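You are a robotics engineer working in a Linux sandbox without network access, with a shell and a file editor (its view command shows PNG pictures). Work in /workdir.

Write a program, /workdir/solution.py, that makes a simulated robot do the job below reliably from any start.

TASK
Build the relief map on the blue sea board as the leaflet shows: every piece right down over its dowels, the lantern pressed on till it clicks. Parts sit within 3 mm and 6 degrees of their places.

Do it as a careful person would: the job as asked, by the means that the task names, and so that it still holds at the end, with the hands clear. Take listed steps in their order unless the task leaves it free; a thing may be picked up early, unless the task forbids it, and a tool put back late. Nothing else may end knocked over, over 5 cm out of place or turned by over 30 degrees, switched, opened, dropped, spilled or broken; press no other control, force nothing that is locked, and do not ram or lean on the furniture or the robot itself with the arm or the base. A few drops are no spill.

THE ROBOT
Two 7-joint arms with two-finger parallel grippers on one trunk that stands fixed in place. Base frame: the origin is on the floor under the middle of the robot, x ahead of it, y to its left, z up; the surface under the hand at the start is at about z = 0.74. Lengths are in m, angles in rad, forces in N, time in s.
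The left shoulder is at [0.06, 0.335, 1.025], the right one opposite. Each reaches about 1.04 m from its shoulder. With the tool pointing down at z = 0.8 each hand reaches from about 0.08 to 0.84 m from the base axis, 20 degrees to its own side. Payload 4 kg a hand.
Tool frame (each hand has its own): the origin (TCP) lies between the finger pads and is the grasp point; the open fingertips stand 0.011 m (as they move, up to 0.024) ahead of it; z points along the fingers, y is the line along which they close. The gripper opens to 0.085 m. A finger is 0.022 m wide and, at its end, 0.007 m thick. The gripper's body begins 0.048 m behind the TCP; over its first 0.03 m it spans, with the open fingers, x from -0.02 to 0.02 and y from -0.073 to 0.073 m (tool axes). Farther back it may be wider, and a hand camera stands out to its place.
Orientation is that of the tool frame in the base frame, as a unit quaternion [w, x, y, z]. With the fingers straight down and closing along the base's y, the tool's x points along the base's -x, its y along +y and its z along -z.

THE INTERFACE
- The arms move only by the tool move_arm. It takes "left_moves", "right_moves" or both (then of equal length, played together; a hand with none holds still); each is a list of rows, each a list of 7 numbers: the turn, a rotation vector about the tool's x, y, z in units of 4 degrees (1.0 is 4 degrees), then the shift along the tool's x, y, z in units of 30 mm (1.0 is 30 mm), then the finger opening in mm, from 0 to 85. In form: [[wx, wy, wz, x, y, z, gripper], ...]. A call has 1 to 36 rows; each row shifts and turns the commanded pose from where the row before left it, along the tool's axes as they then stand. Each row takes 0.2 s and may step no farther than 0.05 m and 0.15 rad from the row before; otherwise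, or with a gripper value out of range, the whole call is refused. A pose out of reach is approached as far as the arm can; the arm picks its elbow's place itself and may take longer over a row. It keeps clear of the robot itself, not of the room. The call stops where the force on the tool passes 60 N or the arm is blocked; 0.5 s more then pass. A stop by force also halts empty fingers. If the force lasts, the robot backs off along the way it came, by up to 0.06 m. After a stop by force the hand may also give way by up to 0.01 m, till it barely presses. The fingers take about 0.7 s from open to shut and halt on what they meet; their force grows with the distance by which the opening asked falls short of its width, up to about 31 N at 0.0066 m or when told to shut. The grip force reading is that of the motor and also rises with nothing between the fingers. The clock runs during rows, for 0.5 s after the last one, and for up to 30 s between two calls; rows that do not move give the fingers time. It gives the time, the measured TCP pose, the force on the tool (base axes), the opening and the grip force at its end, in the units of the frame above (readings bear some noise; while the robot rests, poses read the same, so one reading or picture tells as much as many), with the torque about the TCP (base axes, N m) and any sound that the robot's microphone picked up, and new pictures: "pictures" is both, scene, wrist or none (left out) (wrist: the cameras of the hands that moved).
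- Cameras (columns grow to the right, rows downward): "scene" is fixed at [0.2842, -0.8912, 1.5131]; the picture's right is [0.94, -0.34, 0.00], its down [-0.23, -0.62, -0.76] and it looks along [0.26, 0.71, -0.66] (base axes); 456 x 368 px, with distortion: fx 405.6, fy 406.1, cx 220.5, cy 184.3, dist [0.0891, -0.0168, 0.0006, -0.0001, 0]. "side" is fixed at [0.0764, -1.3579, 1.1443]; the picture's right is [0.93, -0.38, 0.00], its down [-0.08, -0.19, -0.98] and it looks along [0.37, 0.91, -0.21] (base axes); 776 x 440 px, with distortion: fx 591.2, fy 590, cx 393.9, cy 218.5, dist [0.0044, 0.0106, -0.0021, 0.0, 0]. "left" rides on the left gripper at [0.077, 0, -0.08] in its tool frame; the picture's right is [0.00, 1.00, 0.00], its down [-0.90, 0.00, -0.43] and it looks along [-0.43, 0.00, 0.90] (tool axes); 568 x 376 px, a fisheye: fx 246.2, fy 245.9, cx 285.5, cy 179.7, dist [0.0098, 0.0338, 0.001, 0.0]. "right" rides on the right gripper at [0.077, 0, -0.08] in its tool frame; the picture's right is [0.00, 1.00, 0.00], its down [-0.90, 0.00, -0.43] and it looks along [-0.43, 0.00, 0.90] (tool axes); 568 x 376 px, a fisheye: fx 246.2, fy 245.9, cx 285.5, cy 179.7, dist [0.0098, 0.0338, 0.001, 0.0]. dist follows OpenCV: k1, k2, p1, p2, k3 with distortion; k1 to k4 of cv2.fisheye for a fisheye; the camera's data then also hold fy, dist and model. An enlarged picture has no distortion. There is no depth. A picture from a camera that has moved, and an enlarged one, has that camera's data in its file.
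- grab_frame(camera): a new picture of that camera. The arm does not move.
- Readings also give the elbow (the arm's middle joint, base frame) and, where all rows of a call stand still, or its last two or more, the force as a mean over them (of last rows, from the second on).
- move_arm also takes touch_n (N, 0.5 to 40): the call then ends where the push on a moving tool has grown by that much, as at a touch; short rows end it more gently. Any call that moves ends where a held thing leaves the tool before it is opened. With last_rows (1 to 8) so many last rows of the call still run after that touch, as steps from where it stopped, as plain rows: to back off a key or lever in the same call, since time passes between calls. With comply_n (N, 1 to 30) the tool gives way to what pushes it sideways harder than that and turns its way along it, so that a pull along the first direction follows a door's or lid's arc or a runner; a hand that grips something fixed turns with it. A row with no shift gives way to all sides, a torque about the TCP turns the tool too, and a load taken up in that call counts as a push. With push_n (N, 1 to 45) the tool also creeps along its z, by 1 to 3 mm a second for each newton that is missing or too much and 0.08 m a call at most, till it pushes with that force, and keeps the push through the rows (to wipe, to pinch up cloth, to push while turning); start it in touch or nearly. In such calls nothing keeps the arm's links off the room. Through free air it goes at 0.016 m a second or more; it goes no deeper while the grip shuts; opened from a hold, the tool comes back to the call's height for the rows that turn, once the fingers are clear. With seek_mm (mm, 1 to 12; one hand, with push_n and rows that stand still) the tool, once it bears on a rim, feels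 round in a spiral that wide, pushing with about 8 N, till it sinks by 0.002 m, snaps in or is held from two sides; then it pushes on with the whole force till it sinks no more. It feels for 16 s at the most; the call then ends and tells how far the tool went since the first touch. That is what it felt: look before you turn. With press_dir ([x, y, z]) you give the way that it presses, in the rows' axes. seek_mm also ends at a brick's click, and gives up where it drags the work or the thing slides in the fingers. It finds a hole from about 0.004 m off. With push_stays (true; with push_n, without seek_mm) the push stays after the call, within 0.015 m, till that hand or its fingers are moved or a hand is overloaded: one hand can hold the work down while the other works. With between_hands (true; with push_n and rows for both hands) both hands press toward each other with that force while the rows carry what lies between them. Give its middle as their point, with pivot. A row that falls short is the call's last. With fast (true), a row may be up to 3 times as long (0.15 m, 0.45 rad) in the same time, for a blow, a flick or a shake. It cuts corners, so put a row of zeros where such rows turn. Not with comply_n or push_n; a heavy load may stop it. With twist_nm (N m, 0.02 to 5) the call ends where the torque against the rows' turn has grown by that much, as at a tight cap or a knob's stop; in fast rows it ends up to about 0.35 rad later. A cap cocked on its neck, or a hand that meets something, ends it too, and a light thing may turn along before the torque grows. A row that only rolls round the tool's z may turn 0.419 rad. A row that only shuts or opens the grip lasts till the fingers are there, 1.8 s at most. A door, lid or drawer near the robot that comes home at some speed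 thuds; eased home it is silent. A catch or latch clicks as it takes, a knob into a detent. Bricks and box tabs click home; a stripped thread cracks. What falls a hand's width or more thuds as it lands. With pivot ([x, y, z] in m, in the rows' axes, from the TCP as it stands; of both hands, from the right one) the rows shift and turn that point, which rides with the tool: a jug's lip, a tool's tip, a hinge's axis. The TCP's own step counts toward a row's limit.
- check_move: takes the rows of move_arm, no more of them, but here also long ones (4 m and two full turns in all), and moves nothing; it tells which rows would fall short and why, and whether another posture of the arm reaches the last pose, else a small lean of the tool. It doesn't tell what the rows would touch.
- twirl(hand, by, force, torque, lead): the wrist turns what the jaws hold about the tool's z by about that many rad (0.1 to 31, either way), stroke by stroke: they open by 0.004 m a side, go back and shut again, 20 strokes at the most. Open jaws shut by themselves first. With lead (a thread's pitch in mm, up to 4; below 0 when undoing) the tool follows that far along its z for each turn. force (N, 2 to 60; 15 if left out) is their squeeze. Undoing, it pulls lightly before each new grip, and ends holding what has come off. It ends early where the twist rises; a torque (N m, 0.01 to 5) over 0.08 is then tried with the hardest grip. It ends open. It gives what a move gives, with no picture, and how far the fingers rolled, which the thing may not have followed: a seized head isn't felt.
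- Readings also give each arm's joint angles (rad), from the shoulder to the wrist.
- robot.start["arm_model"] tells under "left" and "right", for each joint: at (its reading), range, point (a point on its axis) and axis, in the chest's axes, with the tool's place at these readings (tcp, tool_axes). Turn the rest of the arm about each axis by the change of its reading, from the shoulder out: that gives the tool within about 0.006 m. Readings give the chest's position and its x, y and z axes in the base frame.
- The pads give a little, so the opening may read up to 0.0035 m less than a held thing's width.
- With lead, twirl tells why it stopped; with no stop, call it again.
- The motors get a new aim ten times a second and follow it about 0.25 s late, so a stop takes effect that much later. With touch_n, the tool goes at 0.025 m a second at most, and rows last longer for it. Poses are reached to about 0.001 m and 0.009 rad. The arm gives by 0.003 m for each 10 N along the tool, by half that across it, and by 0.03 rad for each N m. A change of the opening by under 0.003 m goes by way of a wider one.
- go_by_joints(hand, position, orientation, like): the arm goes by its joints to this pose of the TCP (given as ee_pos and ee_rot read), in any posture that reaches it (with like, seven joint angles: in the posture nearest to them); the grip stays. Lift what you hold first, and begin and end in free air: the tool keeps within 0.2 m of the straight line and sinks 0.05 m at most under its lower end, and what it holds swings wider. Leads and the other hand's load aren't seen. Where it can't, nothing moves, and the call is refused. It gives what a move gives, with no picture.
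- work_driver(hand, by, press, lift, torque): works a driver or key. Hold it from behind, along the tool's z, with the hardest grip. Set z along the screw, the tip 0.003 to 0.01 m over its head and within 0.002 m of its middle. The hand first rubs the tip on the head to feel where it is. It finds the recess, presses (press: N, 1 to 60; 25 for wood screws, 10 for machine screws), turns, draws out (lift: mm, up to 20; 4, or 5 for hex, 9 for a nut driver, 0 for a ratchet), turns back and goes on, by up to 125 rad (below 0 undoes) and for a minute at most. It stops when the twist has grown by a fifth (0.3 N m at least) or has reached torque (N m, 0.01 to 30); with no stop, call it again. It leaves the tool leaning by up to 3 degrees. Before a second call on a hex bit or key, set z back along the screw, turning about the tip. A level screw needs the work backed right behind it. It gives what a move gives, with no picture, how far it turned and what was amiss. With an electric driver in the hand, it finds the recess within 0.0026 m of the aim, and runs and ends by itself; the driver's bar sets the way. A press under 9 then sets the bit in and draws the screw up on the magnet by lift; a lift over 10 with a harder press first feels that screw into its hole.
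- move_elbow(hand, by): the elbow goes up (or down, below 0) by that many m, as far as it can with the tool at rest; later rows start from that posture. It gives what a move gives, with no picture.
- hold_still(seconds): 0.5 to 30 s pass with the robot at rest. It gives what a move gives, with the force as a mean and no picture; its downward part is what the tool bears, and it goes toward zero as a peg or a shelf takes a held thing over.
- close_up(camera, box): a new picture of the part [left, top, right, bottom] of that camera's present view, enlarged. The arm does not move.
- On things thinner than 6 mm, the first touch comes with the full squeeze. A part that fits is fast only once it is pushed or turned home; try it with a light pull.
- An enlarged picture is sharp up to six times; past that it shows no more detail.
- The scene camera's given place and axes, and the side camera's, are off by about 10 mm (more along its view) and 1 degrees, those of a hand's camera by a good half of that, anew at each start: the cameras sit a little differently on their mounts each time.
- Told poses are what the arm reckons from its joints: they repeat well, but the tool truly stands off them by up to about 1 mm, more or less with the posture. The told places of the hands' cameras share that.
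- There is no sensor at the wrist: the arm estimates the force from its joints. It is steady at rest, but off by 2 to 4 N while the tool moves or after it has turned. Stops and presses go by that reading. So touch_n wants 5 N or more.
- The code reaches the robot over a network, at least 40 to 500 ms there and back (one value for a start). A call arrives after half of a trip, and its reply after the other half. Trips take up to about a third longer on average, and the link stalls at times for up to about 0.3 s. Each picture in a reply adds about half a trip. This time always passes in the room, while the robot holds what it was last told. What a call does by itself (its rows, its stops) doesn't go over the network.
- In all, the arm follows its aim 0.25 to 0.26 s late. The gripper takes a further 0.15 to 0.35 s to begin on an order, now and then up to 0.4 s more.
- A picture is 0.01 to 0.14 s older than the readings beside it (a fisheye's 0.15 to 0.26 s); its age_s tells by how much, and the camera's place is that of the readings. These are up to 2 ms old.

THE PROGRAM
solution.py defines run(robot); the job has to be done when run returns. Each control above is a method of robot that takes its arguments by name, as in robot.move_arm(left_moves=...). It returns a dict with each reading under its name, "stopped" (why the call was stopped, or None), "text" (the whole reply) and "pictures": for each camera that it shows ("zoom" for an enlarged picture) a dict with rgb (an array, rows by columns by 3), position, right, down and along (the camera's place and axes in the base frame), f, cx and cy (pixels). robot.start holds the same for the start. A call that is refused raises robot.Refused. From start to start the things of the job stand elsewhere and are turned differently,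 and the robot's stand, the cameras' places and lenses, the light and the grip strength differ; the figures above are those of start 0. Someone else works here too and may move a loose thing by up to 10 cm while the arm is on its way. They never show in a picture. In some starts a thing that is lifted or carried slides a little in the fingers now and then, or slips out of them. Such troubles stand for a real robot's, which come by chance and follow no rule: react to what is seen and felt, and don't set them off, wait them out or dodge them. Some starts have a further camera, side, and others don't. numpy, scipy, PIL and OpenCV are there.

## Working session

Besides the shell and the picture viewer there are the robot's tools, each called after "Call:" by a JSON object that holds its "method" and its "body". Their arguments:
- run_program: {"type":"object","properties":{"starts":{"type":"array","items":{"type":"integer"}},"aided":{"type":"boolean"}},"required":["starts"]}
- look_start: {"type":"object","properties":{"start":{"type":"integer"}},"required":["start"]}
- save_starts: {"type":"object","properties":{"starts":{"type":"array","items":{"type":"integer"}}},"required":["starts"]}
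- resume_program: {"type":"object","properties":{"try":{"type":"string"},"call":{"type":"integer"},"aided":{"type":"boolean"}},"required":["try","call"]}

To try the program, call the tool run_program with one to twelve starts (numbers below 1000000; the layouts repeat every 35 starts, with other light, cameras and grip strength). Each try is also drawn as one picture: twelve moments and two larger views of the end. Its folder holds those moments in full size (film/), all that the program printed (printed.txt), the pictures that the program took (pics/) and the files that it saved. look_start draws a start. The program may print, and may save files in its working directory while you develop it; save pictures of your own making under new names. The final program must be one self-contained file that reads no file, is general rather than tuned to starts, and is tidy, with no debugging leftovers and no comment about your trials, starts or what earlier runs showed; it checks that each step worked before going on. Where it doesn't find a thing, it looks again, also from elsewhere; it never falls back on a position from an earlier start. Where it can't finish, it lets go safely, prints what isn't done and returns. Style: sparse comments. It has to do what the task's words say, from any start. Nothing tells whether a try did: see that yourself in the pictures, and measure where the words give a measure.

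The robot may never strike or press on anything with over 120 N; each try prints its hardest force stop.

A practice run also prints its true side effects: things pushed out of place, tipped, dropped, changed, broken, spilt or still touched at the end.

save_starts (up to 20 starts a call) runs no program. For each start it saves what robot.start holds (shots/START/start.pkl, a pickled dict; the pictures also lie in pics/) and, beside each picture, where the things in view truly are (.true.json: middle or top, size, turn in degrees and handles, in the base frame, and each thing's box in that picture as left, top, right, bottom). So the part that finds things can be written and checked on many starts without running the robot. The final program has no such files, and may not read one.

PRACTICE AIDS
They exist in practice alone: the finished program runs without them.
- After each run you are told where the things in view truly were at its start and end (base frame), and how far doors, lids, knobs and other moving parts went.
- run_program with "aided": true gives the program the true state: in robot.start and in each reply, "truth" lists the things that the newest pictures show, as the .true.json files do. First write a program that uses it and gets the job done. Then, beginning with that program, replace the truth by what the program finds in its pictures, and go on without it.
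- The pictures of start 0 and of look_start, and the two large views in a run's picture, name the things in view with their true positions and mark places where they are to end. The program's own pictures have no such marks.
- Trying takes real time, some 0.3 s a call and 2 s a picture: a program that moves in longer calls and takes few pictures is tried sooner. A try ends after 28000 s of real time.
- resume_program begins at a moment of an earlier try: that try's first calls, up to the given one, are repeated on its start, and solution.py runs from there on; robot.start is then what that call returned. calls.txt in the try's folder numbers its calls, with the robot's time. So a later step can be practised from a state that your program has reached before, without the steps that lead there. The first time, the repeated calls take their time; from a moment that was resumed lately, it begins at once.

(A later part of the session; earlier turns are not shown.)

```bash
cd /workdir/dev; cat src/h_job.py
```

```text
# ---------------------------------------------------------------- the job

IN_VIEW = [1 * MM, 1 * MM, 0.2 * MM, 0.001, 0.001, 0.004]
CLOSE = np.array([3, 1.5, 0.8]) * MM
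ATTEMPTS = 24


def around(point, size):
    return point + grid(*[(-size, 0, size)] * 2, [0])


def facing_like(kind, pose, other):
    """The pose, turned as near to the other as the part's symmetry allows."""
    turn = yaw_of(inv(pose) @ other)
    return pose @ level((0, 0, 0), turn if kind.round else turn - wrap(turn * kind.symmetry) / kind.symmetry)


def sits(kind, pose, goal, depth):
    off = untwist(inv(facing_like(kind, goal, pose)) @ pose)
    return norm(off[:2]) < 2.5 * MM and abs(off[2]) < depth and norm(off[3:]) < 5 * DEG


def pegs(kind, spot):
    """The tips of what the part goes over, in the frame of its place."""
    tips = np.array([(0, 0, 6.5)]) * MM if kind is LANTERN else apply(inv(spot), np.array(DOWELS)[:, :3] * MM)
    return tips[kind.body.contains(tips * [1, 1, 0] + MM * UP)]


def downward(arm):
    return [float(v) for v in -arm.pose[2, :3]]


class Job:
    def __init__(self, robot):
        self.robot = robot
        self.arms = [Arm(robot, name) for name in HANDS]
        self.bench = None
        self.done = {}  # the part in each place of the leaflet's list
        self.failures = 0  # at the present place
        self.rng = np.random.default_rng(0)

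    # -- moving about

    def park(self, arm):
        if norm(arm.pose[:3, 3] - arm.rest[:3, 3]) > 0.02:
            try:
                self.travel(arm, arm.rest, alone=False)
            except Setback:
                self.untangle(arm)

    def travel(self, arm, goal, alone=True):
        if alone:
            self.park(next(other for other in self.arms if other is not arm))
        for again in (True, False):
            stations = route(arm, arm.pose, goal, self.bench, max(arm.width, arm.opening), arm.load, arm.held)
            if stations is None and not again:
                raise Setback("there is no clear way")
            stopped = arm.go(*stations) if stations else "fell short"
            self.check_load(arm)
            if not stopped:
                return
            note("SETBACK", "travel", stations is None, stopped[:40], show(inv(goal) @ arm.pose), arm.reading("joint angles"), goal[:3, 3], goal[:3, 2], arm.wind(goal)[0])
            if stopped != "fell short" or not again:
                raise Setback(f"the {arm.name} arm was stopped on its way")
            self.untangle(arm)

    def untangle(self, arm):
        """Draws the hand up and back, then takes the arm to rest in its usual posture."""
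        high = shifted(arm.pose, max(1.0 - arm.pose[2, 3], 0) * UP)
        arm.go(*climb(arm, arm.pose, 0.06)[1:], drawn_in(arm, shifted(high, (min(0.55 - high[0, 3], 0), 0, 0))))
        self.check_load(arm)
        arm.unwind()
        self.check_load(arm)

    def check_load(self, arm):
        if arm.load and arm.width < min(arm.gripped - 6 * MM, 8 * MM):
            note("SETBACK", "DROP", arm.load.kind.name, arm.pose[:3, 3], arm.reply["t"], "thud" in arm.reply["text"])
            part, arm.load = arm.load, None
            part.pose, part.lost, part.fallen = arm.pose @ arm.held, True, True
            arm.go(*climb(arm, arm.pose, 0.05)[1:])
            raise Setback(f"the {part.kind.name} slipped out")

    def look_at(self, point, distance, arms=None, size=0.25, **wishes):
        """A view of the place from the best viewpoint that can be reached; without a size, the whole fisheye view."""
        for arm, tool in itertools.islice(viewpoints(self.bench, arms or self.arms, point, distance, **wishes), 0, 20, 4):
            arm.opening = WIDE_OPEN
            with contextlib.suppress(Setback):
                self.travel(arm, tool)
                return arm, arm.look(around(point, size) if size else None)
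        raise Setback("there is no viewpoint within reach")

    # -- finding things

    def first_views(self):
        def fixed(pictures):
            return [View(pictures[name], camera_pose(pictures[name])) for name in ("scene", "side") if name in pictures]

        pictures = self.robot.start["pictures"]
        yield from [arm.view(pictures[arm.name], arm.width) for arm in self.arms] + fixed(pictures)
        for arm in self.arms:
            arm.unwind()
        yield from fixed(self.robot.grab_frame(camera="scene")["pictures"])
        for arm, aside in itertools.product(self.arms, (0.2, 0.0)):
            arm.go(frame((0.42, aside * arm.side, 1.05), hand_axes(np.pi, 20 * DEG)))
            yield arm.look()
            arm.go(arm.rest)

    def find_board(self):
        for view in self.first_views():
            match = sight_board(view, BOARD_HEIGHT)
            if match:
                self.bench = Bench(level((*match.pose[:2, 3], BOARD_HEIGHT), yaw_of(match.pose)))
                return
        raise Setback("the board is not to be seen")

    def survey(self):
        """Seats each hand's camera by the board, then finds the leaflet and the parts."""
        bench, sightings, leaflets = self.bench, [], []
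        for arm in self.arms:
            arm.unwind()
        for arm in self.arms:
            before = len(sightings)
            for wind, lean in ((0.6, 0), (2.0, 10), (4.6, 10), (3.2, 30), (1.3, 0), (3.9, 20), (2.6, 20), (5.2, 0)):
                if len(sightings) < before + 4:
                    _, view = self.look_at(bench.board[:3, 3], 0.27, [arm], 0.17, wind=wind, lean=lean * DEG)
                    match = sight_board(view, bench.board[2, 3])
                    sightings += [(arm, view.told, inv(view.pose) @ match.pose)] if match else []
            if len(sightings) < before + 3:
                raise Setback(f"the {arm.name} hand's camera does not see the board well")
            board, mounts, miss = calibrate(sightings)
            note("calibration", len(sightings), miss, board[:3, 3] / MM)
            if miss > 3:
                raise Setback("the views of the board disagree")
            bench.set_board(board)
            for other, mount in mounts.items():
                other.mount = mount
            for wind, enough in ((3.2, 0.68), (2.4, 0.6)):
                if not leaflets or leaflets[0].share < enough:
                    _, view = self.look_at(apply(board, np.array([0, 0.13, 0.03])), 0.32, [arm], None, wind=wind, lean=50 * DEG)
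                    leaflets = sorted(leaflets + [sight_leaflet(view, board)], key=lambda match: -match.share)
                    note("leaflet", show(inv(board) @ leaflets[0].pose), leaflets[0].share, leaflets[0].count)
                    bench.leaflets = [leaflets[0].pose] if leaflets[0].share > 0.55 else bench.leaflets
            for spot in bench.spots(arm.side):
                self.inspect(spot, 0.42, [arm])
        note("missing", [p.kind.name for p in bench.parts if p.lost])
        for part in bench.parts:
            if part.lost:
                self.seek(part, 20 * DEG)

    def check_board(self):
        """Makes sure that the board is where it was, or else finds it again."""
        bench = self.bench
        for distance, slant in ((0.3, 0), (0.38, 15), (0.34, 30)):
            _, view = self.look_at(bench.board[:3, 3], distance, size=0.6 * distance, slant=slant * DEG)
            match = fit([view], BOARD, bench.board, IN_VIEW, CLOSE, bench.things()[1:])
            note("check board %.2f %d" % (match.share, match.count), show(inv(bench.board) @ match.pose))
            if match.share < 0.7:
                match = sight_board(view, bench.board[2, 3], lambda pose: [
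                    (p.kind.body, pose @ inv(bench.board) @ p.pose) for p in bench.parts if p.placed])
            if match:
                if norm(match.pose[:2, 3] - bench.board[:2, 3]) > 1.5 * MM or abs(yaw_of(inv(bench.board) @ match.pose)) > 0.01:
                    bench.move_board(match.pose)
                return
        raise Setback("the board is not to be seen")

    def inspect(self, point, distance, arms=None, size=0.25, **wishes):
        """Looks over a stretch of the table, and closer at whatever there could be a missing part."""
        arm, view = self.look_at(point, distance, arms, size, **wishes)
        riddles, tried = refresh(view, self.bench)[1], []
        for tint, middle, length, _ in riddles:
            missing = [p.kind for p in self.bench.parts if p.lost and not p.fallen]
            wanted = any(tint in kind.tints and 14 * MM < length < 2.5 * kind.body.radius + 0.02 for kind in missing)
            if wanted and len(tried) < 3 and all(norm(middle - other) > 0.04 for other in tried):
                tried.append(middle)
                seen = refresh(arm.look(around(middle, 0.03 + 0.6 * length)), self.bench)[0]
                note("riddle", tint, middle, round(length / MM), [p.kind.name for p in seen])
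        return view

    def examine(self, part, point):
        """Looks from two sides at a place where a missing part may lie."""
        kind, bench, views = part.kind, self.bench, []
        for slant in (15, 35):
            wishes = dict(size=kind.body.radius + 0.035, slant=slant * DEG, unlike=views)
            views.append(self.look_at(point, 0.18 + kind.body.radius, **wishes)[1])
        places = [bench.board @ spot for index, (other, spot) in enumerate(LEAFLET_ORDER) if other is kind and index not in self.done]
        match = sight_fallen(views, bench, part, point, [pose for pose in places if norm(pose[:3, 3] - point) < 0.1])
        note("examine", kind.name, point, "%.2f %d" % (match.share, match.count), apply(match.pose, kind.body.middle), "tilt %.0f" % (tilt_of(match.pose) / DEG))
        if match.share > 0.62 and match.count >= 40:
            part.pose, part.lost = grounded(bench, part, match.pose), False
            part.fallen = tilt_of(part.pose) > DEG or part.pose[2, 3] > bench.table + MM

    def seek(self, part, slant=0.0):
        """Looks for a missing part: first where it was, then all over the table."""
        bench, tried = self.bench, []
        places = [(spot, 0.36, 0.25) for spot in bench.spots(1) + bench.spots(-1) + [bench.board[:3, 3]]]
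        if part.pose is not None:
            last = np.r_[part.middle[:2], bench.table + 0.02]
            places = [(last, 0.3, 0.17)] + sorted(places, key=lambda place: norm(place[0] - last))
        for point, distance, size in places:
            with contextlib.suppress(Setback):
                view = self.inspect(point, distance, size=size, slant=slant)
                hunches = suspects(view, bench, part)[:3] if part.lost else []
                for hunch in hunches + [point] * (part.fallen and distance < 0.33):
                    if part.lost and all(norm((hunch - other)[:2]) > 0.025 for other in tried):
                        tried.append(hunch)
                        self.examine(part, hunch)
            if not part.lost:
                return

    # -- handling

    def approach(self, arm, part, tool, opening):
        """Brings the hand over a pose at the part and looks again. Gives that pose, moved as the part has."""
        kind, before = part.kind, part.pose
        arm.opening = opening
        self.travel(arm, lead_in(arm, tool)[0])
        view = arm.look(np.r_[apply(part.pose, kind.body.skin), around(part.middle, 0.04)])
        if part not in refresh(view, self.bench)[0]:
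            part.lost = True
            raise Setback(f"the {kind.name} is not where it was")
        part.pose = facing_like(kind, part.pose, before)
        moved = untwist(inv(before) @ part.pose)
        note("take", arm.name, "lean %.0f roll %.0f" % (np.arcsin(tool[2, 0]) / DEG, np.arcsin(tool[2, 1]) / DEG), "moved", show(inv(before) @ part.pose))
        if norm(moved[:3]) > 12 * MM or norm(moved[3:]) > 10 * DEG:
            raise Setback(f"the {kind.name} has been moved")
        return part.pose @ inv(before) @ tool

    def take(self, part, pick):
        arm, kind = pick.arm, part.kind
        tool = self.approach(arm, part, pick.tool, pick.opening)
        if self.bench.clutter(part).room(tool, pick.opening) < 0.5 * MM:
            raise Setback(f"there is no room round the {kind.name}")
        hover, near = lead_in(arm, tool)
        stopped = arm.play(arm.between(arm.pose, near, 0.01) + arm.between(near, tool, 4 * MM) + [tool], touch_n=9)
        reached = not stopped or norm(arm.pose[:3, 3] - tool[:3, 3]) < 2.5 * MM
        if reached:
            arm.grip(0)
        note("width %.1f of %.1f" % (arm.width / MM, pick.grasp.width / MM), show(inv(tool) @ arm.pose), arm.reading("wrist_force"), stopped and stopped[:60])
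        if not reached or abs(arm.width - pick.grasp.width + MM) > (7 if part.fallen else 4) * MM or arm.width < 6 * MM:
            arm.grip(pick.opening)
            arm.go(near, hover, step=0.015)
            part.lost = True
            raise Setback(f"the grip missed the {kind.name}")
        arm.load, arm.held, arm.gripped = part, inv(arm.pose) @ tool @ inv(pick.grasp.tool), arm.width

    def release(self, arm, opening, *stations):
        arm.grip(opening)
        arm.load = None
        arm.go(*stations, *lead_in(arm, (stations or [arm.pose])[-1])[::-1], step=0.015)

    def drag(self, part, arm, tool, shift):
        tool = self.approach(arm, part, tool, 0.04)
        arm.grip(0)
        arm.go(shifted(tool, 0.02 * UP), shifted(tool, 4 * MM * UP), step=0.015, rest=1)
        arm.go(shifted(tool, -3 * MM * UP), step=1 * MM, touch_n=5)
        start = arm.pose
        arm.play([start] * 3 + arm.between(start, shifted(start, shift), 6 * MM), push_n=8, press_dir=downward(arm))
        note("dragged", shift, arm.pose[:3, 3] - start[:3, 3], arm.reading("wrist_force"))
        part.pose, part.lost = shifted(part.pose, (arm.pose - start)[:3, 3] * [1, 1, 0]), True
        self.release(arm, 0)

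    def shove(self, part, arm, tool, shift):
        self.approach(arm, part, tool, 0.04)
        arm.grip(0)
        part.lost = part.fallen = True
        if not arm.go(lead_in(arm, tool)[1], tool, step=5 * MM, touch_n=7):
            arm.go(shifted(tool, shift + 8 * MM * unit(shift)), step=5 * MM, touch_n=10)
            part.pose = shifted(part.pose, (arm.pose - tool)[:3, 3] * [1, 1, 0])
        note("shoved", shift, arm.pose[:3, 3] - tool[:3, 3], arm.reading("wrist_force"), arm.reply["stopped"])
        self.release(arm, 0, shifted(arm.pose, -6 * MM * unit(shift)))

    def sight_hold(self, arm, beside=np.zeros((0, 3))):
        """Looks how the load sits in the hand. Gives the view."""
        part, guess = arm.load, arm.pose @ arm.held
        view = arm.look(np.r_[apply(guess, part.kind.body.skin), beside])
        hold = sight_load(view, part.kind, guess)
        if part.fallen or hold.share < 0.6:
            hold = max(hold, sight_pinched(view, part.kind, guess), key=lambda match: match.share)
        note("  hold %.2f %d" % (hold.share, hold.count), show(inv(guess) @ hold.pose))
        if hold.share > 0.55:
            arm.held = inv(arm.pose) @ hold.pose
        return view, hold.share > 0.55

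    def gauge(self, arm, spot):
        """From one picture: how the load sits in the hand, and the pose of its place."""
        kind, bench = arm.load.kind, self.bench
        view, held = self.sight_hold(arm, around((bench.board @ spot)[:3, 3], 0.06))
        load = (kind.body, arm.pose @ arm.held)
        if not held or tilt_of(load[1]) > 15 * DEG:
            raise Setback(f"the {kind.name} sits badly in the hand")
        placed = [(p.kind.body, p.pose) for p in bench.parts if p.placed]
        board = fit([view], BOARD, bench.board, IN_VIEW, CLOSE, placed + [load])
        note("  board %.2f %d" % (board.share, board.count), show(inv(bench.board) @ board.pose))
        if board.share < 0.5 and board.count > 20:
            raise Setback("the board is not where it was")
        goal = board.pose @ spot
        if kind is LANTERN:
            under = next(p for p in bench.parts if p.kind is LIGHTHOUSE)
            match = fit([view], LIGHTHOUSE.body, board.pose @ inv(bench.board) @ under.pose, IN_VIEW, CLOSE, bench.things(under))
            note("  lighthouse %.2f %d" % (match.share, match.count), (match.pose[:3, 3] - goal[:3, 3]) / MM)
            if match.share > 0.6:
                goal[:2, 3] = match.pose[:2, 3]
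        return facing_like(kind, goal, load[1])

    def insert(self, arm, spot, put):
        """Lowers the load over its dowels and lets go."""
        part, kind = arm.load, arm.load.kind
        tips = pegs(kind, spot)
        height, clicked = tips[:, 2].max() + 5 * MM, False
        self.travel(arm, shifted(facing_like(kind, put.pose, put.tool @ arm.held), height * UP) @ inv(arm.held))
        for attempt in range(6):
            part.pose = arm.pose @ arm.held
            goal = self.gauge(arm, spot)
            off = inv(goal) @ arm.pose @ arm.held
            if attempt:
                height = apply(off, tips * [1, 1, 0])[:, 2].max() + 0.5 * MM
            seat = shifted(goal, np.r_[self.rng.normal(0, 0.4 * MM, 2), 0] * (attempt > 1)) @ inv(arm.held)
            top = shifted(seat, height * UP)
            way = arm.between(arm.pose, top, 2 * MM) + [top] + arm.between(top, shifted(seat, -1 * MM * UP), 2.2 * MM)
            stopped = arm.play(way + way[-1:], touch_n=8)
            self.check_load(arm)
            clicked |= arm.heard_click
            note("  off", show(off), "down", stopped and stopped[:18], show(inv(goal) @ arm.pose @ arm.held), arm.reading("wrist_force"))
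            if clicked and kind is LANTERN or (arm.pose @ arm.held)[2, 3] - goal[2, 3] < min(0.65 * tips[:, 2].min(), 5.5 * MM):
                break
            arm.go(shifted(arm.pose, 3 * MM * UP))
        else:
            raise Setback(f"the {kind.name} does not go down")
        for force in (15, 30) if kind is LANTERN else ():
            if not clicked:
                arm.play([arm.pose] * 10, push_n=force, press_dir=downward(arm))
                clicked = arm.heard_click
                note("SETBACK", "second press", clicked)
        part.pose, part.fallen = goal, False
        self.release(arm, put.opening)
        return clicked or kind is not LANTERN

    def shows_in_place(self, view, part, spot):
        """Whether the view shows the part seated in its place; None if it shows too little of it."""
        bench = self.bench
        board = fit([view], BOARD, bench.board, IN_VIEW, CLOSE, bench.things()[1:])
        goal = facing_like(part.kind, board.pose @ spot, part.pose)
        there = fit([view], part.kind.body, goal, [MM, MM, 2 * MM, 0.02, 0.02, 0.02], CLOSE, bench.things(part))
        note("  set", part.kind.name, "%.2f %d" % (there.share, there.count), show(inv(goal) @ there.pose), "board %.2f %d" % (board.share, board.count), show(inv(bench.board) @ board.pose))
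        return there.share > 0.64 and sits(part.kind, there.pose, goal, 4.5 * MM) if there.count >= 15 else None

    def put_down(self, arm, put):
        """Sets a load that was taken upright on a free spot."""
        part = arm.load
        pose = facing_like(part.kind, put.pose, put.tool @ arm.held)
        self.travel(arm, shifted(pose, 0.02 * UP) @ inv(arm.held))
        if not self.sight_hold(arm)[1] or tilt_of(arm.pose @ arm.held) > 10 * DEG:
            raise Setback(f"the {part.kind.name} sits badly in the hand")
        self.lower(arm, facing_like(part.kind, pose, arm.pose @ arm.held) @ inv(arm.held))
        part.pose, part.fallen = pose, False
        self.release(arm, put.opening)

    def lower(self, arm, seat):
        arm.go(shifted(seat, 0.012 * UP), shifted(seat, -1.5 * MM * UP), step=2 * MM, touch_n=6)
        note("put down", seat[:3, 3], show(inv(seat) @ arm.pose))
        self.check_load(arm)

    def lay_down(self, arm):
        """Sets the load down on the table, however it is held: upright if that can be done."""
        part, kind, bench = arm.load, arm.load.kind, self.bench
        for looked in (False, True):
            part.pose = arm.pose @ arm.held
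            options = set_downs(bench, arm, part, Grasp(0, 0, inv(arm.held), arm.width))
            put = next((put for _, put in self.shuffled(options)[:8]
                        if route(arm, arm.pose, shifted(put.tool, 0.02 * UP), bench, arm.width, part, arm.held)), None)
            if not put:
                raise Setback(f"there is nowhere to set the {kind.name} down")
            note("lay down", put.pose[:3, 3], "lean %.0f roll %.0f tilt %.0f" % (np.arcsin(put.tool[2, 0]) / DEG, np.arcsin(put.tool[2, 1]) / DEG, tilt_of(put.pose) / DEG))
            above = shifted(put.tool, 0.02 * UP)
            self.travel(arm, above)
            if not looked:
                part.fallen, before = True, arm.held
                self.sight_hold(arm)
                slide = untwist(inv(facing_like(kind, before, arm.held)) @ arm.held)
                if norm(slide[:3]) < 3 * MM and norm(slide[3:]) < 3 * DEG:
                    break
        self.lower(arm, put.tool)
        part.pose, part.lost = shifted(toppled(kind, shifted(put.pose, -bench.table * UP)), bench.table * UP), True
        self.release(arm, put.opening, way_out(kind, put))

    # -- the order of work

    def shuffled(self, options):
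        """The options by their cost, which counts the less the more has gone wrong."""
        return sorted(options, key=lambda option: option[0] + self.failures * self.rng.random())

    def best_plan(self, parts, goal, rise):
        """(part, pick, put) of the best plan for any of these upright parts."""
        options = [(*plan, part) for part in parts for plan in plans(self.bench, self.arms, part, goal, rise)[:40]]
        for cost, pick, put, part in self.shuffled(options)[:10]:
            if workable(self.bench, part, pick, put, rise if put.pose is goal else 0.02):
                note("plan %.1f" % cost, "direct" if put.pose is goal else "staged")
                return part, pick, put
        return None

    def free(self, part):
        """Does something for a part that cannot be taken the usual way."""
        bench = self.bench
        drag = next(drags(bench, self.arms, part), None) if part.kind.flat and not part.fallen else None
        if drag and self.failures % 4 < 3:
            return self.drag(part, *drag)
        for cost, pick, _ in self.shuffled(rescues(bench, self.arms, part))[:1]:
            note("rescue %.1f" % cost)
            part.fallen = True
            self.take(part, pick)
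            return self.lay_down(pick.arm)
        for _, *shove in self.shuffled(shoves(bench, self.arms, part))[:1]:
            return self.shove(part, *shove)
        outline = cKDTree(apply(part.pose, part.kind.body.skin))
        others = [(outline.query(apply(p.pose, p.kind.body.skin))[0].min(), p) for p in bench.parts
                  if not (p is part or p.placed or p.lost or p.fallen)]
        for distance, other in sorted(others, key=lambda entry: entry[0]):
            plan = self.best_plan([other], None, 0.03) if distance < 0.12 else None
            if plan:
                self.take(other, plan[1])
                return self.put_down(plan[1].arm, plan[2])
        part.lost = True
        raise Setback(f"there is no way to take the {part.kind.name}")

    def step(self, index):
        """Brings a part to this place of the leaflet's list, or nearer to it."""
        bench, (kind, spot) = self.bench, LEAFLET_ORDER[index]
        for part in bench.parts:
            if part.lost and (part.kind is kind or part.pose is not None and not self.failures):
                part.fallen |= self.failures > 1
                self.seek(part, self.failures % 3 * 18 * DEG)
        loose = [p for p in bench.parts if p.kind is kind and not p.placed and not p.lost]
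        if not loose:
            raise Setback(f"the {kind.name} is not to be seen")
        goal = bench.board @ spot
        loose = [p for p in loose if p.fallen][:1] or loose
        part = loose[0]
        if not sits(kind, part.pose, goal, (1.2 if kind is LANTERN else 2.5) * MM):
            plan = self.best_plan([p for p in loose if tilt_of(p.pose) < 3 * DEG], goal, max(pegs(kind, spot)[:, 2].max() + 5 * MM, 0.03))
            if not plan:
                return self.free(part)
            part, pick, put = plan
            self.take(part, pick)
            if put.pose is not goal:
                return self.put_down(pick.arm, put)
            clicked = self.insert(pick.arm, spot, put)
            view = pick.arm.look(np.r_[apply(part.pose, kind.body.skin), around(part.middle, 0.06)])
            if not (self.shows_in_place(view, part, spot) and clicked):
                part.lost = part.fallen = True
                raise Setback(f"the {kind.name} needs a closer look")
        part.pose, part.placed, part.fallen = facing_like(kind, goal, part.pose), True, False
        self.done[index] = part

    def free_hands(self):
        for arm, _ in itertools.product(self.arms, range(3)):
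            if arm.load:
                with contextlib.suppress(Setback):
                    self.lay_down(arm)

    def fill(self, index):
        self.failures = 0
        for _ in range(ATTEMPTS):
            try:
                self.step(index)
            except Setback as trouble:
                print(f"Trying again: {trouble}.")
                note("trouble", trouble)
                self.failures += 1
                self.free_hands()
                if any(arm.load for arm in self.arms):
                    raise
                if "board" in str(trouble) or self.failures % 3 == 0:
                    self.check_board()
            if index in self.done:
                return
        raise Setback(f"the {LEAFLET_ORDER[index][0].name} could not be put in its place")

    def review(self):
        """Looks over the map from several sides, and takes what doesn't show in its place off the list."""
        doubts, views = dict(self.done), []
        for slant in (10, 30, 30):
            if doubts:
                views.append(self.look_at(self.bench.board[:3, 3] + 0.03 * UP, 0.26, size=0.14, slant=slant * DEG, unlike=views)[1])
                doubts = {i: part for i, part in doubts.items() if not self.shows_in_place(views[-1], part, LEAFLET_ORDER[i][1])}
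        for index, part in doubts.items():
            note("SETBACK", "doubt", part.kind.name)
            part.placed, part.lost, part.fallen = False, True, True
            del self.done[index]

    def build(self):
        self.find_board()
        for last in (False, False, True):
            try:
                self.survey()
                break
            except Setback:
                if last:
                    raise
                self.check_board()
        for reviewed in (False, True):
            for index in range(len(LEAFLET_ORDER)):
                if index not in self.done:
                    note("==", LEAFLET_ORDER[index][0].name)
                    self.fill(index)
            if not reviewed:
                self.review()

    def withdraw(self):
        """Lets go of whatever is held and takes both hands clear."""
        self.free_hands()
        for arm in self.arms:
            with contextlib.suppress(Setback):
                if arm.load:
                    arm.go(shifted(arm.pose, (self.bench.table - arm.pose[2, 3]) * UP), step=4 * MM, touch_n=6)
                    self.release(arm, arm.width + 12 * MM)
                self.park(arm)


def run(robot):
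    job = Job(robot)
    try:
        job.build()
    except (Setback, robot.Refused) as trouble:
        print(f"Stopping: {trouble}.")
    if job.bench:
        job.withdraw()
    missing = [kind.name for index, (kind, _) in enumerate(LEAFLET_ORDER) if index not in job.done]
    print("Not done: " + ", ".join(missing) if missing else "The relief map is built.")
```

```bash
cd /workdir/dev; cat src/d_views.py src/e_arm.py
```

```text
# ---------------------------------------------------------------- pictures

SIGHT_STEPS = np.r_[1.0:12:1.5, 12:60:3, 60:330:6] * MM


def camera_pose(picture):
    axes = np.stack([picture[key] for key in ("right", "down", "along")], 1)
    return frame(picture["position"], Rotation.from_matrix(axes).as_matrix())


def to_pixels(lens, points):
    x, y, z = np.moveaxis(points, -1, 0)
    if lens.get("model") == "fisheye":
        aside = np.hypot(x, y) + 1e-12
        angle = np.arctan2(aside, z)
        scale = angle * np.polyval(np.r_[lens["dist"][::-1], 1], angle ** 2) / aside
    else:
        scale = 1 / np.maximum(z, 1e-4)
    return np.stack([lens["cx"] + lens["f"] * x * scale, lens["cy"] + lens.get("fy", lens["f"]) * y * scale], -1)


def hidden(points, eye, blockers):
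    """Which points the (body, pose) pairs hide from the eye."""
    toward, result = unit(eye - points), np.zeros(len(points), bool)
    for body, pose in blockers:
        offset = apply(pose, body.middle) - points
        along = np.clip((offset * toward).sum(1), 0, norm(eye - points, axis=1))
        near = np.flatnonzero((norm(offset - along[:, None] * toward, axis=1) < body.radius) & ~result)
        if len(near):
            start, way = apply(inv(pose), points[near]), toward[near] @ pose[:3, :3]
            result[near] = body.contains(start[:, None] + SIGHT_STEPS[:, None] * way[:, None]).any(1)
    return result


class View:
    """A picture with its camera's pose, as corrected by mount. A hand's picture also has the tool's pose and boxes."""

    def __init__(self, picture, told, mount=np.eye(4), tool=np.eye(4), boxes=np.zeros((0, 2, 3))):
        self.lens, self.tool, self.boxes = picture, tool, boxes
        self.image = np.asarray(picture["rgb"], np.float32)
        self.size = np.array(self.image.shape[1::-1])
        self.told, self.pose = told, told @ mount
        steps = self.image[::4, 3:] - self.image[::4, :-3]
        self.grain = 1.0 + 1.5 * np.median(norm(steps, axis=2))

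    @property
    def eye(self):
        return self.pose[:3, 3]

    def relief(self):
        """For eight directions, how clearly an edge runs across each at or beside a pixel."""
        smooth = cv2.GaussianBlur(self.image, (0, 0), 0.7)
        dx, dy = (cv2.Sobel(smooth, -1, *order, scale=0.4) for order in ((1, 0), (0, 1)))
        xx, xy, yy = (dx * dx).sum(2), (dx * dy).sum(2), (dy * dy).sum(2)
        ways = circle(np.arange(8) * np.pi / 8).astype(np.float32)
        slopes = np.sqrt(np.abs([c * c * xx + 2 * c * s * xy + s * s * yy for c, s, _ in ways]))
        clear = np.maximum(slopes - np.roll(slopes, 4, 0) - np.float32(0.5 * self.grain), 0)
        blur = 1 + (self.lens["f"] > 300) + (self.lens["f"] > 600)
        return np.stack([cv2.GaussianBlur(cv2.dilate(c / (c + 2 * self.grain), np.ones((2 * blur + 1,) * 2)), (0, 0), blur)
                         for c in clear])

    def project(self, points):
        return to_pixels(self.lens, apply(inv(self.pose), points))

    def inside(self, pixels, border=3):
        return ((pixels > border) & (pixels < self.size - 1 - border)).all(-1)

    def sample(self, pixels, image=None):
        pixels = pixels.astype(np.float32)
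        return cv2.remap(self.image if image is None else image, pixels[..., 0], pixels[..., 1], cv2.INTER_LINEAR,
                         borderMode=cv2.BORDER_REPLICATE)

    def cover(self, points, margin=0.0):
        """The pixels within the points' convex outline, grown or shrunk by a margin in metres."""
        mask, local = np.zeros(self.size[::-1], np.uint8), apply(inv(self.pose), points)
        local = local[local[:, 2] > 0.02]
        if len(local) > 2:
            hull = cv2.convexHull(to_pixels(self.lens, local).astype(np.int32))
            cv2.fillConvexPoly(mask, hull, 1)
            width = 2 * abs(margin) * self.lens["f"] / np.median(local[:, 2])
            cv2.polylines(mask, [hull], True, int(margin >= 0), int(np.clip(width, 1, 99)))
        return mask > 0

    def pixel_size(self, point):
        return norm(point - self.eye) / self.lens["f"]

    def covered(self, points, blockers):
        """Which points lie behind the hand or the blockers."""
        start, eye = apply(inv(self.tool), points)[:, None, None], apply(inv(self.tool), self.eye)
        crossings = np.sort((self.boxes - start) / (eye - start + 1e-12), axis=2)
        result = (np.maximum(crossings[:, :, 0].max(2), 0) < np.minimum(crossings[:, :, 1].min(2), 1)).any(1)
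        result[~result] = hidden(points[~result], self.eye, blockers)
        return result

    def trace(self, body, pose, blockers=()):
        """The body's edge points that can be seen, with the edges' normals in the picture."""
        points, tangents, out, shows = body.edges(apply(inv(pose), self.eye))
        beside = apply(pose, (points + 0.4 * MM * out)[shows])
        points, tangents = apply(pose, points[shows]), tangents[shows] @ pose[:3, :3].T
        pixels = self.project(points)
        keep = self.inside(pixels)
        keep[keep] = ~self.covered(beside[keep], [(body, pose), *blockers])
        along = unit(self.project(points[keep] + 1e-4 * tangents[keep]) - pixels[keep])
        return points[keep], along[:, ::-1] * [-1, 1]

    def edges_near(self, pixels, normals, reach):
        """The offset and the strength of the likeliest edge along each normal."""
        steps = np.arange(-round(2 * reach) - 3, round(2 * reach) + 4) / 2
        line = pixels[:, None] + steps[:, None] * normals[:, None]
        colour = sum(self.sample(line + side * (normals[:, ::-1] * [1, -1])[:, None]) for side in (-0.8, 0, 0.8)) / 3
        slope = norm(colour[:, :-4] + colour[:, 1:-3] - colour[:, 3:-1] - colour[:, 4:], axis=2) / 2
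        before, here, after = slope[:, :-2], slope[:, 1:-1], slope[:, 2:]
        rank = ((here >= before) & (here > after)) * np.sqrt(here) * np.exp(-0.5 * (steps[3:-3] / reach) ** 2)
        best = np.arange(len(pixels)), rank.argmax(1)
        bend = np.minimum(before[best] - 2 * here[best] + after[best], -1e-6)
        offset = steps[3:-3][best[1]] + np.clip(0.25 * (before[best] - after[best]) / bend, -0.5, 0.5)
        return offset, np.where(rank[best] > 0, here[best], 0)


@dataclass
class Match:
    pose: np.ndarray
    share: float  # of the edge points in view, the part that lies on an edge of the picture
    count: int
    miss: float = np.inf  # how far they lie off on average

    def shows(self, kind):
        return self.share > (0.86 if kind.flat else 0.72) and self.count >= 20


def fit(views, body, pose, play, reaches, blockers=(), pivot=None):
    """Moves a body onto the edges in the views. play is how far it is likely to be off, as a twist about pivot."""
    pivot = level(pose[:3, 3], yaw_of(pose)) if pivot is None else pivot
    carried, x, prior = inv(pivot) @ pose, np.zeros(6), np.asarray(play, float) ** -2
    for reach in reaches:
        now, found = pivot @ twist(x), []
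        for view in views:
            points, normals = view.trace(body, now @ carried, blockers)
            if len(points):
                pixels, size = view.project(points), view.pixel_size(points.mean(0))
                span = np.clip(reach / size, 1.5, 40)
                offset, strength = view.edges_near(pixels, normals, span)
                found.append((view, apply(inv(now), points), normals, (pixels * normals).sum(1) + offset,
                              np.clip(strength / view.grain - 1, 0, 4) / 4, max(span / 5, 0.4), size))
        if not found:
            return Match(pose, 0.0, 0)
        for _ in range(4):
            now, normal, slope, hits, misses = pivot @ twist(x), np.diag(prior), prior * x, [], []
            for view, local, normals, target, weight, scale, size in found:
                probes = apply(now, local)[:, None] + np.r_[np.zeros((1, 3)), 1e-5 * pivot[:3, :3].T]
                across = (view.project(probes) * normals[:, None]).sum(2)
                miss, rate = across[:, 0] - target, (across[:, 1:] - across[:, :1]) / 1e-5
                jacobian = np.c_[rate, np.cross(local @ twist(x)[:3, :3].T, rate)]
                trust = weight / (scale ** 2 + miss ** 2)
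                normal = normal + jacobian.T @ (jacobian * trust[:, None])
                slope = slope + jacobian.T @ (trust * miss)
                hits += list((abs(miss) < max(0.4 * MM / size, 0.8)) & (weight > 0))
                misses += list(np.where(weight > 0, np.minimum(abs(miss) * size, 0.6 * MM), 0.3 * MM))
            x = x - np.linalg.solve(normal, slope)
    return Match(pivot @ twist(x) @ carried, np.mean(hits), len(hits), np.mean(misses))
# ---------------------------------------------------------------- arms

UPPER_ARM, FOREARM, HAND_LENGTH = 0.4208, 0.3143, 0.3095
WIDE_OPEN = 85 * MM
REST_JOINTS = [-0.7, 0.35, 0.0, 1.6, 0.0, 1.2, 1.8]
HOUSING = np.array([  # boxes in the tool frame, mirrored in y: knuckles, base, plug, camera, module, wrist
    [[-20, 0, -95], [20, 73, -50]], [[-40, 0, -150], [40, 42, -66]], [[-62, 0, -118], [-30, 20, -75]],
    [[30, 0, -120], [100, 18, -70]], [[25, 0, -170], [90, 48, -130]], [[-47, 0, -360], [47, 47, -150]]]) * MM


def hand_axes(yaw, lean, roll=0.0):
    """Fingers down with the camera toward -x, leant so that the wrist goes toward +x, rolled, then turned by yaw."""
    return Rotation.from_euler("yxz", [lean, roll, yaw]).as_matrix() @ np.diag([-1.0, 1, -1])


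def fingertip(opening):
    """How far the fingertips stand ahead of the tool's origin."""
    return np.sqrt(0.0575 ** 2 - (opening / 2 - 0.0055) ** 2) - 0.033


def finger_boxes(opening):
    boxes = np.array([[[-11, 0, -38], [11, 8, 0]], [[-13, 0, -60], [13, 15, -19]], [[-13, 0, -60], [13, 23, -33]],
                      [[-20, -6, -75], [20, 31, -44]]]) * MM
    return boxes + [0, opening / 2, fingertip(opening)]


def lowest(boxes, pose):
    """The height of the lowest corner of each box and its mirror image."""
    up = pose[2, :3] * [1, -np.sign(pose[2, 1]), 1]
    return pose[2, 3] + (boxes * up).min(1).sum(1)


def gap(boxes, pose, points):
    """The least distance, up to 50 mm, from the points to the boxes or their mirror images."""
    local = (points - pose[:3, 3]) @ pose[:3, :3]
    local[:, 1] = abs(local[:, 1])
    local = local[((local > boxes[:, 0].min(0) - 0.05) & (local < boxes[:, 1].max(0) + 0.05)).all(1), None]
    beyond = np.maximum(np.maximum(boxes[:, 0] - local, local - boxes[:, 1]), 0)
    return np.sqrt((beyond ** 2).sum(2).min(initial=0.05 ** 2))


def wrist_of(pose):
    return pose[:3, 3] - HAND_LENGTH * pose[:3, 2]


class Arm:

    def __init__(self, robot, name):
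        self.robot, self.name, self.side = robot, name, SIDE[name]
        self.reply = start = robot.start
        joints = np.array(start["arm_model"][name]["point"])
        self.shoulder = np.array(start["chest position"]) + joints[1] @ np.array(start["chest axes"])
        self.rest = frame((0.4, 0.61 * self.side, 1.02), hand_axes(2.0 * self.side, 0))
        self.opening = WIDE_OPEN
        self.lens = start["pictures"][name]
        self.camera = inv(self.pose) @ camera_pose(self.lens)
        self.mount = np.eye(4)
        self.load = self.held = self.gripped = None  # the part in the hand, its pose in the tool frame, its width

    def reading(self, key):
        return np.array(self.reply[f"{self.name}_{key}"])

    @property
    def pose(self):
        return frame(self.reading("ee_pos"), Rotation.from_quat(np.roll(self.reading("ee_rot"), -1)).as_matrix())

    @property
    def width(self):
        return float(self.reading("grip_width"))

    @property
    def heard_click(self):
        sounds = self.reply["text"].partition("heard:")[2].partition("\n")[0]
        return "snap" in sounds or "click" in sounds

    def wind(self, pose):
        """How far the hand is turned from the way that the arm points, and that way."""
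        way = np.arctan2(*(wrist_of(pose) - self.shoulder)[1::-1])
        yaw = np.arctan2(-pose[0, 1], pose[1, 1])
        return (self.side * (yaw - way) + 0.35) % (2 * np.pi) - 0.35, way

    def slack(self, pose):
        """Roughly how far the pose lies within the arm's reach; below zero it doesn't."""
        wrist = wrist_of(pose)
        span = norm(wrist - self.shoulder)
        if not 0.3 < span < 0.724:
            return min(span - 0.3, 0.724 - span)
        out = (wrist - self.shoulder) / span
        ahead = (UPPER_ARM ** 2 - FOREARM ** 2 + span ** 2) / (2 * span)
        forearm = (span - ahead) * out - np.sqrt(UPPER_ARM ** 2 - ahead ** 2) * unit(UP - out[2] * out)
        across = unit(np.cross(UP, out))
        along, aside, under = np.array([unit(forearm), across, np.cross(across, unit(forearm))]) @ pose[:3, 2]
        wind = self.wind(pose)[0]
        return min(span - 0.3, 0.724 - span, wrist[0] - 0.24, 0.2 * (under + 0.3 * abs(aside) - 0.3), 0.2 * (along + 0.39),
                   0.15 * (wind - 0.1), 0.15 * (5.6 - wind))

    def between(self, first, last, step=0.04):
        """Poses up to the last one, a row apart. The wrist keeps to a straight line and within its turning range."""
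        yaws = [way + self.side * wind for wind, way in (self.wind(first), self.wind(last))]
        tilts = [level((0, 0, 0), -yaw)[:3, :3] @ pose[:3, :3] for yaw, pose in zip(yaws, (first, last))]
        tip = Rotation.from_matrix(tilts[1] @ tilts[0].T).as_rotvec()
        turn = abs(yaws[1] - yaws[0]) + norm(tip)
        swing = HAND_LENGTH * (norm(tip) + abs(yaws[1] - yaws[0]) * max(norm(t[:2, 2]) for t in tilts))
        count = int(np.ceil(max((norm(wrist_of(last) - wrist_of(first)) + swing) / step, turn / 0.14, 1e-6)))
        poses = []
        for s in np.arange(1, count + 1) / count:
            axes = level((0, 0, 0), yaws[0] + s * (yaws[1] - yaws[0]))[:3, :3] @ twist(np.r_[0, 0, 0, s * tip])[:3, :3] @ tilts[0]
            origin = (1 - s) * wrist_of(first) + s * wrist_of(last) + HAND_LENGTH * axes[:, 2]
            poses.append(frame([*origin[:2], (1 - s) * first[2, 3] + s * last[2, 3]], axes))
        return poses

    def play(self, poses, **options):
        """Runs one row to each pose. Tells why it stopped, or None."""
        steps = [untwist(inv(a) @ b) for a, b in zip([self.pose] + poses, poses)]
        rows = [[float(v) for v in (*s[3:] / (4 * DEG), *s[:3] / (30 * MM), self.opening / MM)] for s in steps]
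        for first in range(0, len(rows), 36):
            self.reply = self.robot.move_arm(**{f"{self.name}_moves": rows[first:first + 36]}, **options)
            if self.reply["stopped"]:
                return self.reply["stopped"]
        return "fell short" if norm(self.pose[:3, 3] - poses[-1][:3, 3]) > 7 * MM else None

    def go(self, *stations, step=0.04, rest=2, **options):
        """Moves through the stations, with a pause at each so that no corner is cut."""
        poses = []
        for station in stations:
            poses += self.between(poses[-1] if poses else self.pose, station, step) + [station]
        return self.play(poses[:-1] + poses[-1:] * rest, **options)

    def unwind(self):
        """Goes to the resting place by the joints, in the usual posture."""
        try:
            self.reply = self.robot.go_by_joints(
                hand=self.name, position=self.rest[:3, 3].tolist(), like=REST_JOINTS,
                orientation=np.roll(Rotation.from_matrix(self.rest[:3, :3]).as_quat(), 1).tolist())
        except self.robot.Refused:
            self.go(self.rest)

    def grip(self, opening):
        self.opening = float(np.clip(opening, 0, WIDE_OPEN))
        self.play([self.pose] * 2)

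    def look(self, points=None):
        """A new picture: the whole fisheye view, or an enlarged part of it that holds the points."""
        if points is None:
            picture = self.robot.grab_frame(camera=self.name)["pictures"][self.name]
        else:
            size = np.array(self.lens["rgb"].shape[1::-1]) - 1
            pixels = to_pixels(self.lens, apply(inv(self.pose @ self.camera @ self.mount), points))
            low, high = np.maximum(pixels.min(0), [110, 0]), np.minimum(pixels.max(0), size - [110, 0])
            half = np.clip((high - low).max() / 2 + 8, 47, 150)
            middle = np.clip((low + high) / 2, half, size - half)
            box_ = [int(v) for v in (*(middle - half), *(middle + half))]
            picture = self.robot.close_up(camera=self.name, box=box_)["pictures"]["zoom"]
        return self.view(picture, self.width)

    def view(self, picture, width):
        boxes = np.r_[finger_boxes(width), HOUSING[1:2]] + [[-2 * MM], [2 * MM]]
        boxes = np.r_[boxes, np.sort(boxes * [1, -1, 1], axis=1)]
        tool = frame(self.pose[:3, 3], camera_pose(picture)[:3, :3] @ self.camera[:3, :3].T)
        return View(picture, tool @ self.camera, self.mount, tool, boxes)
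```

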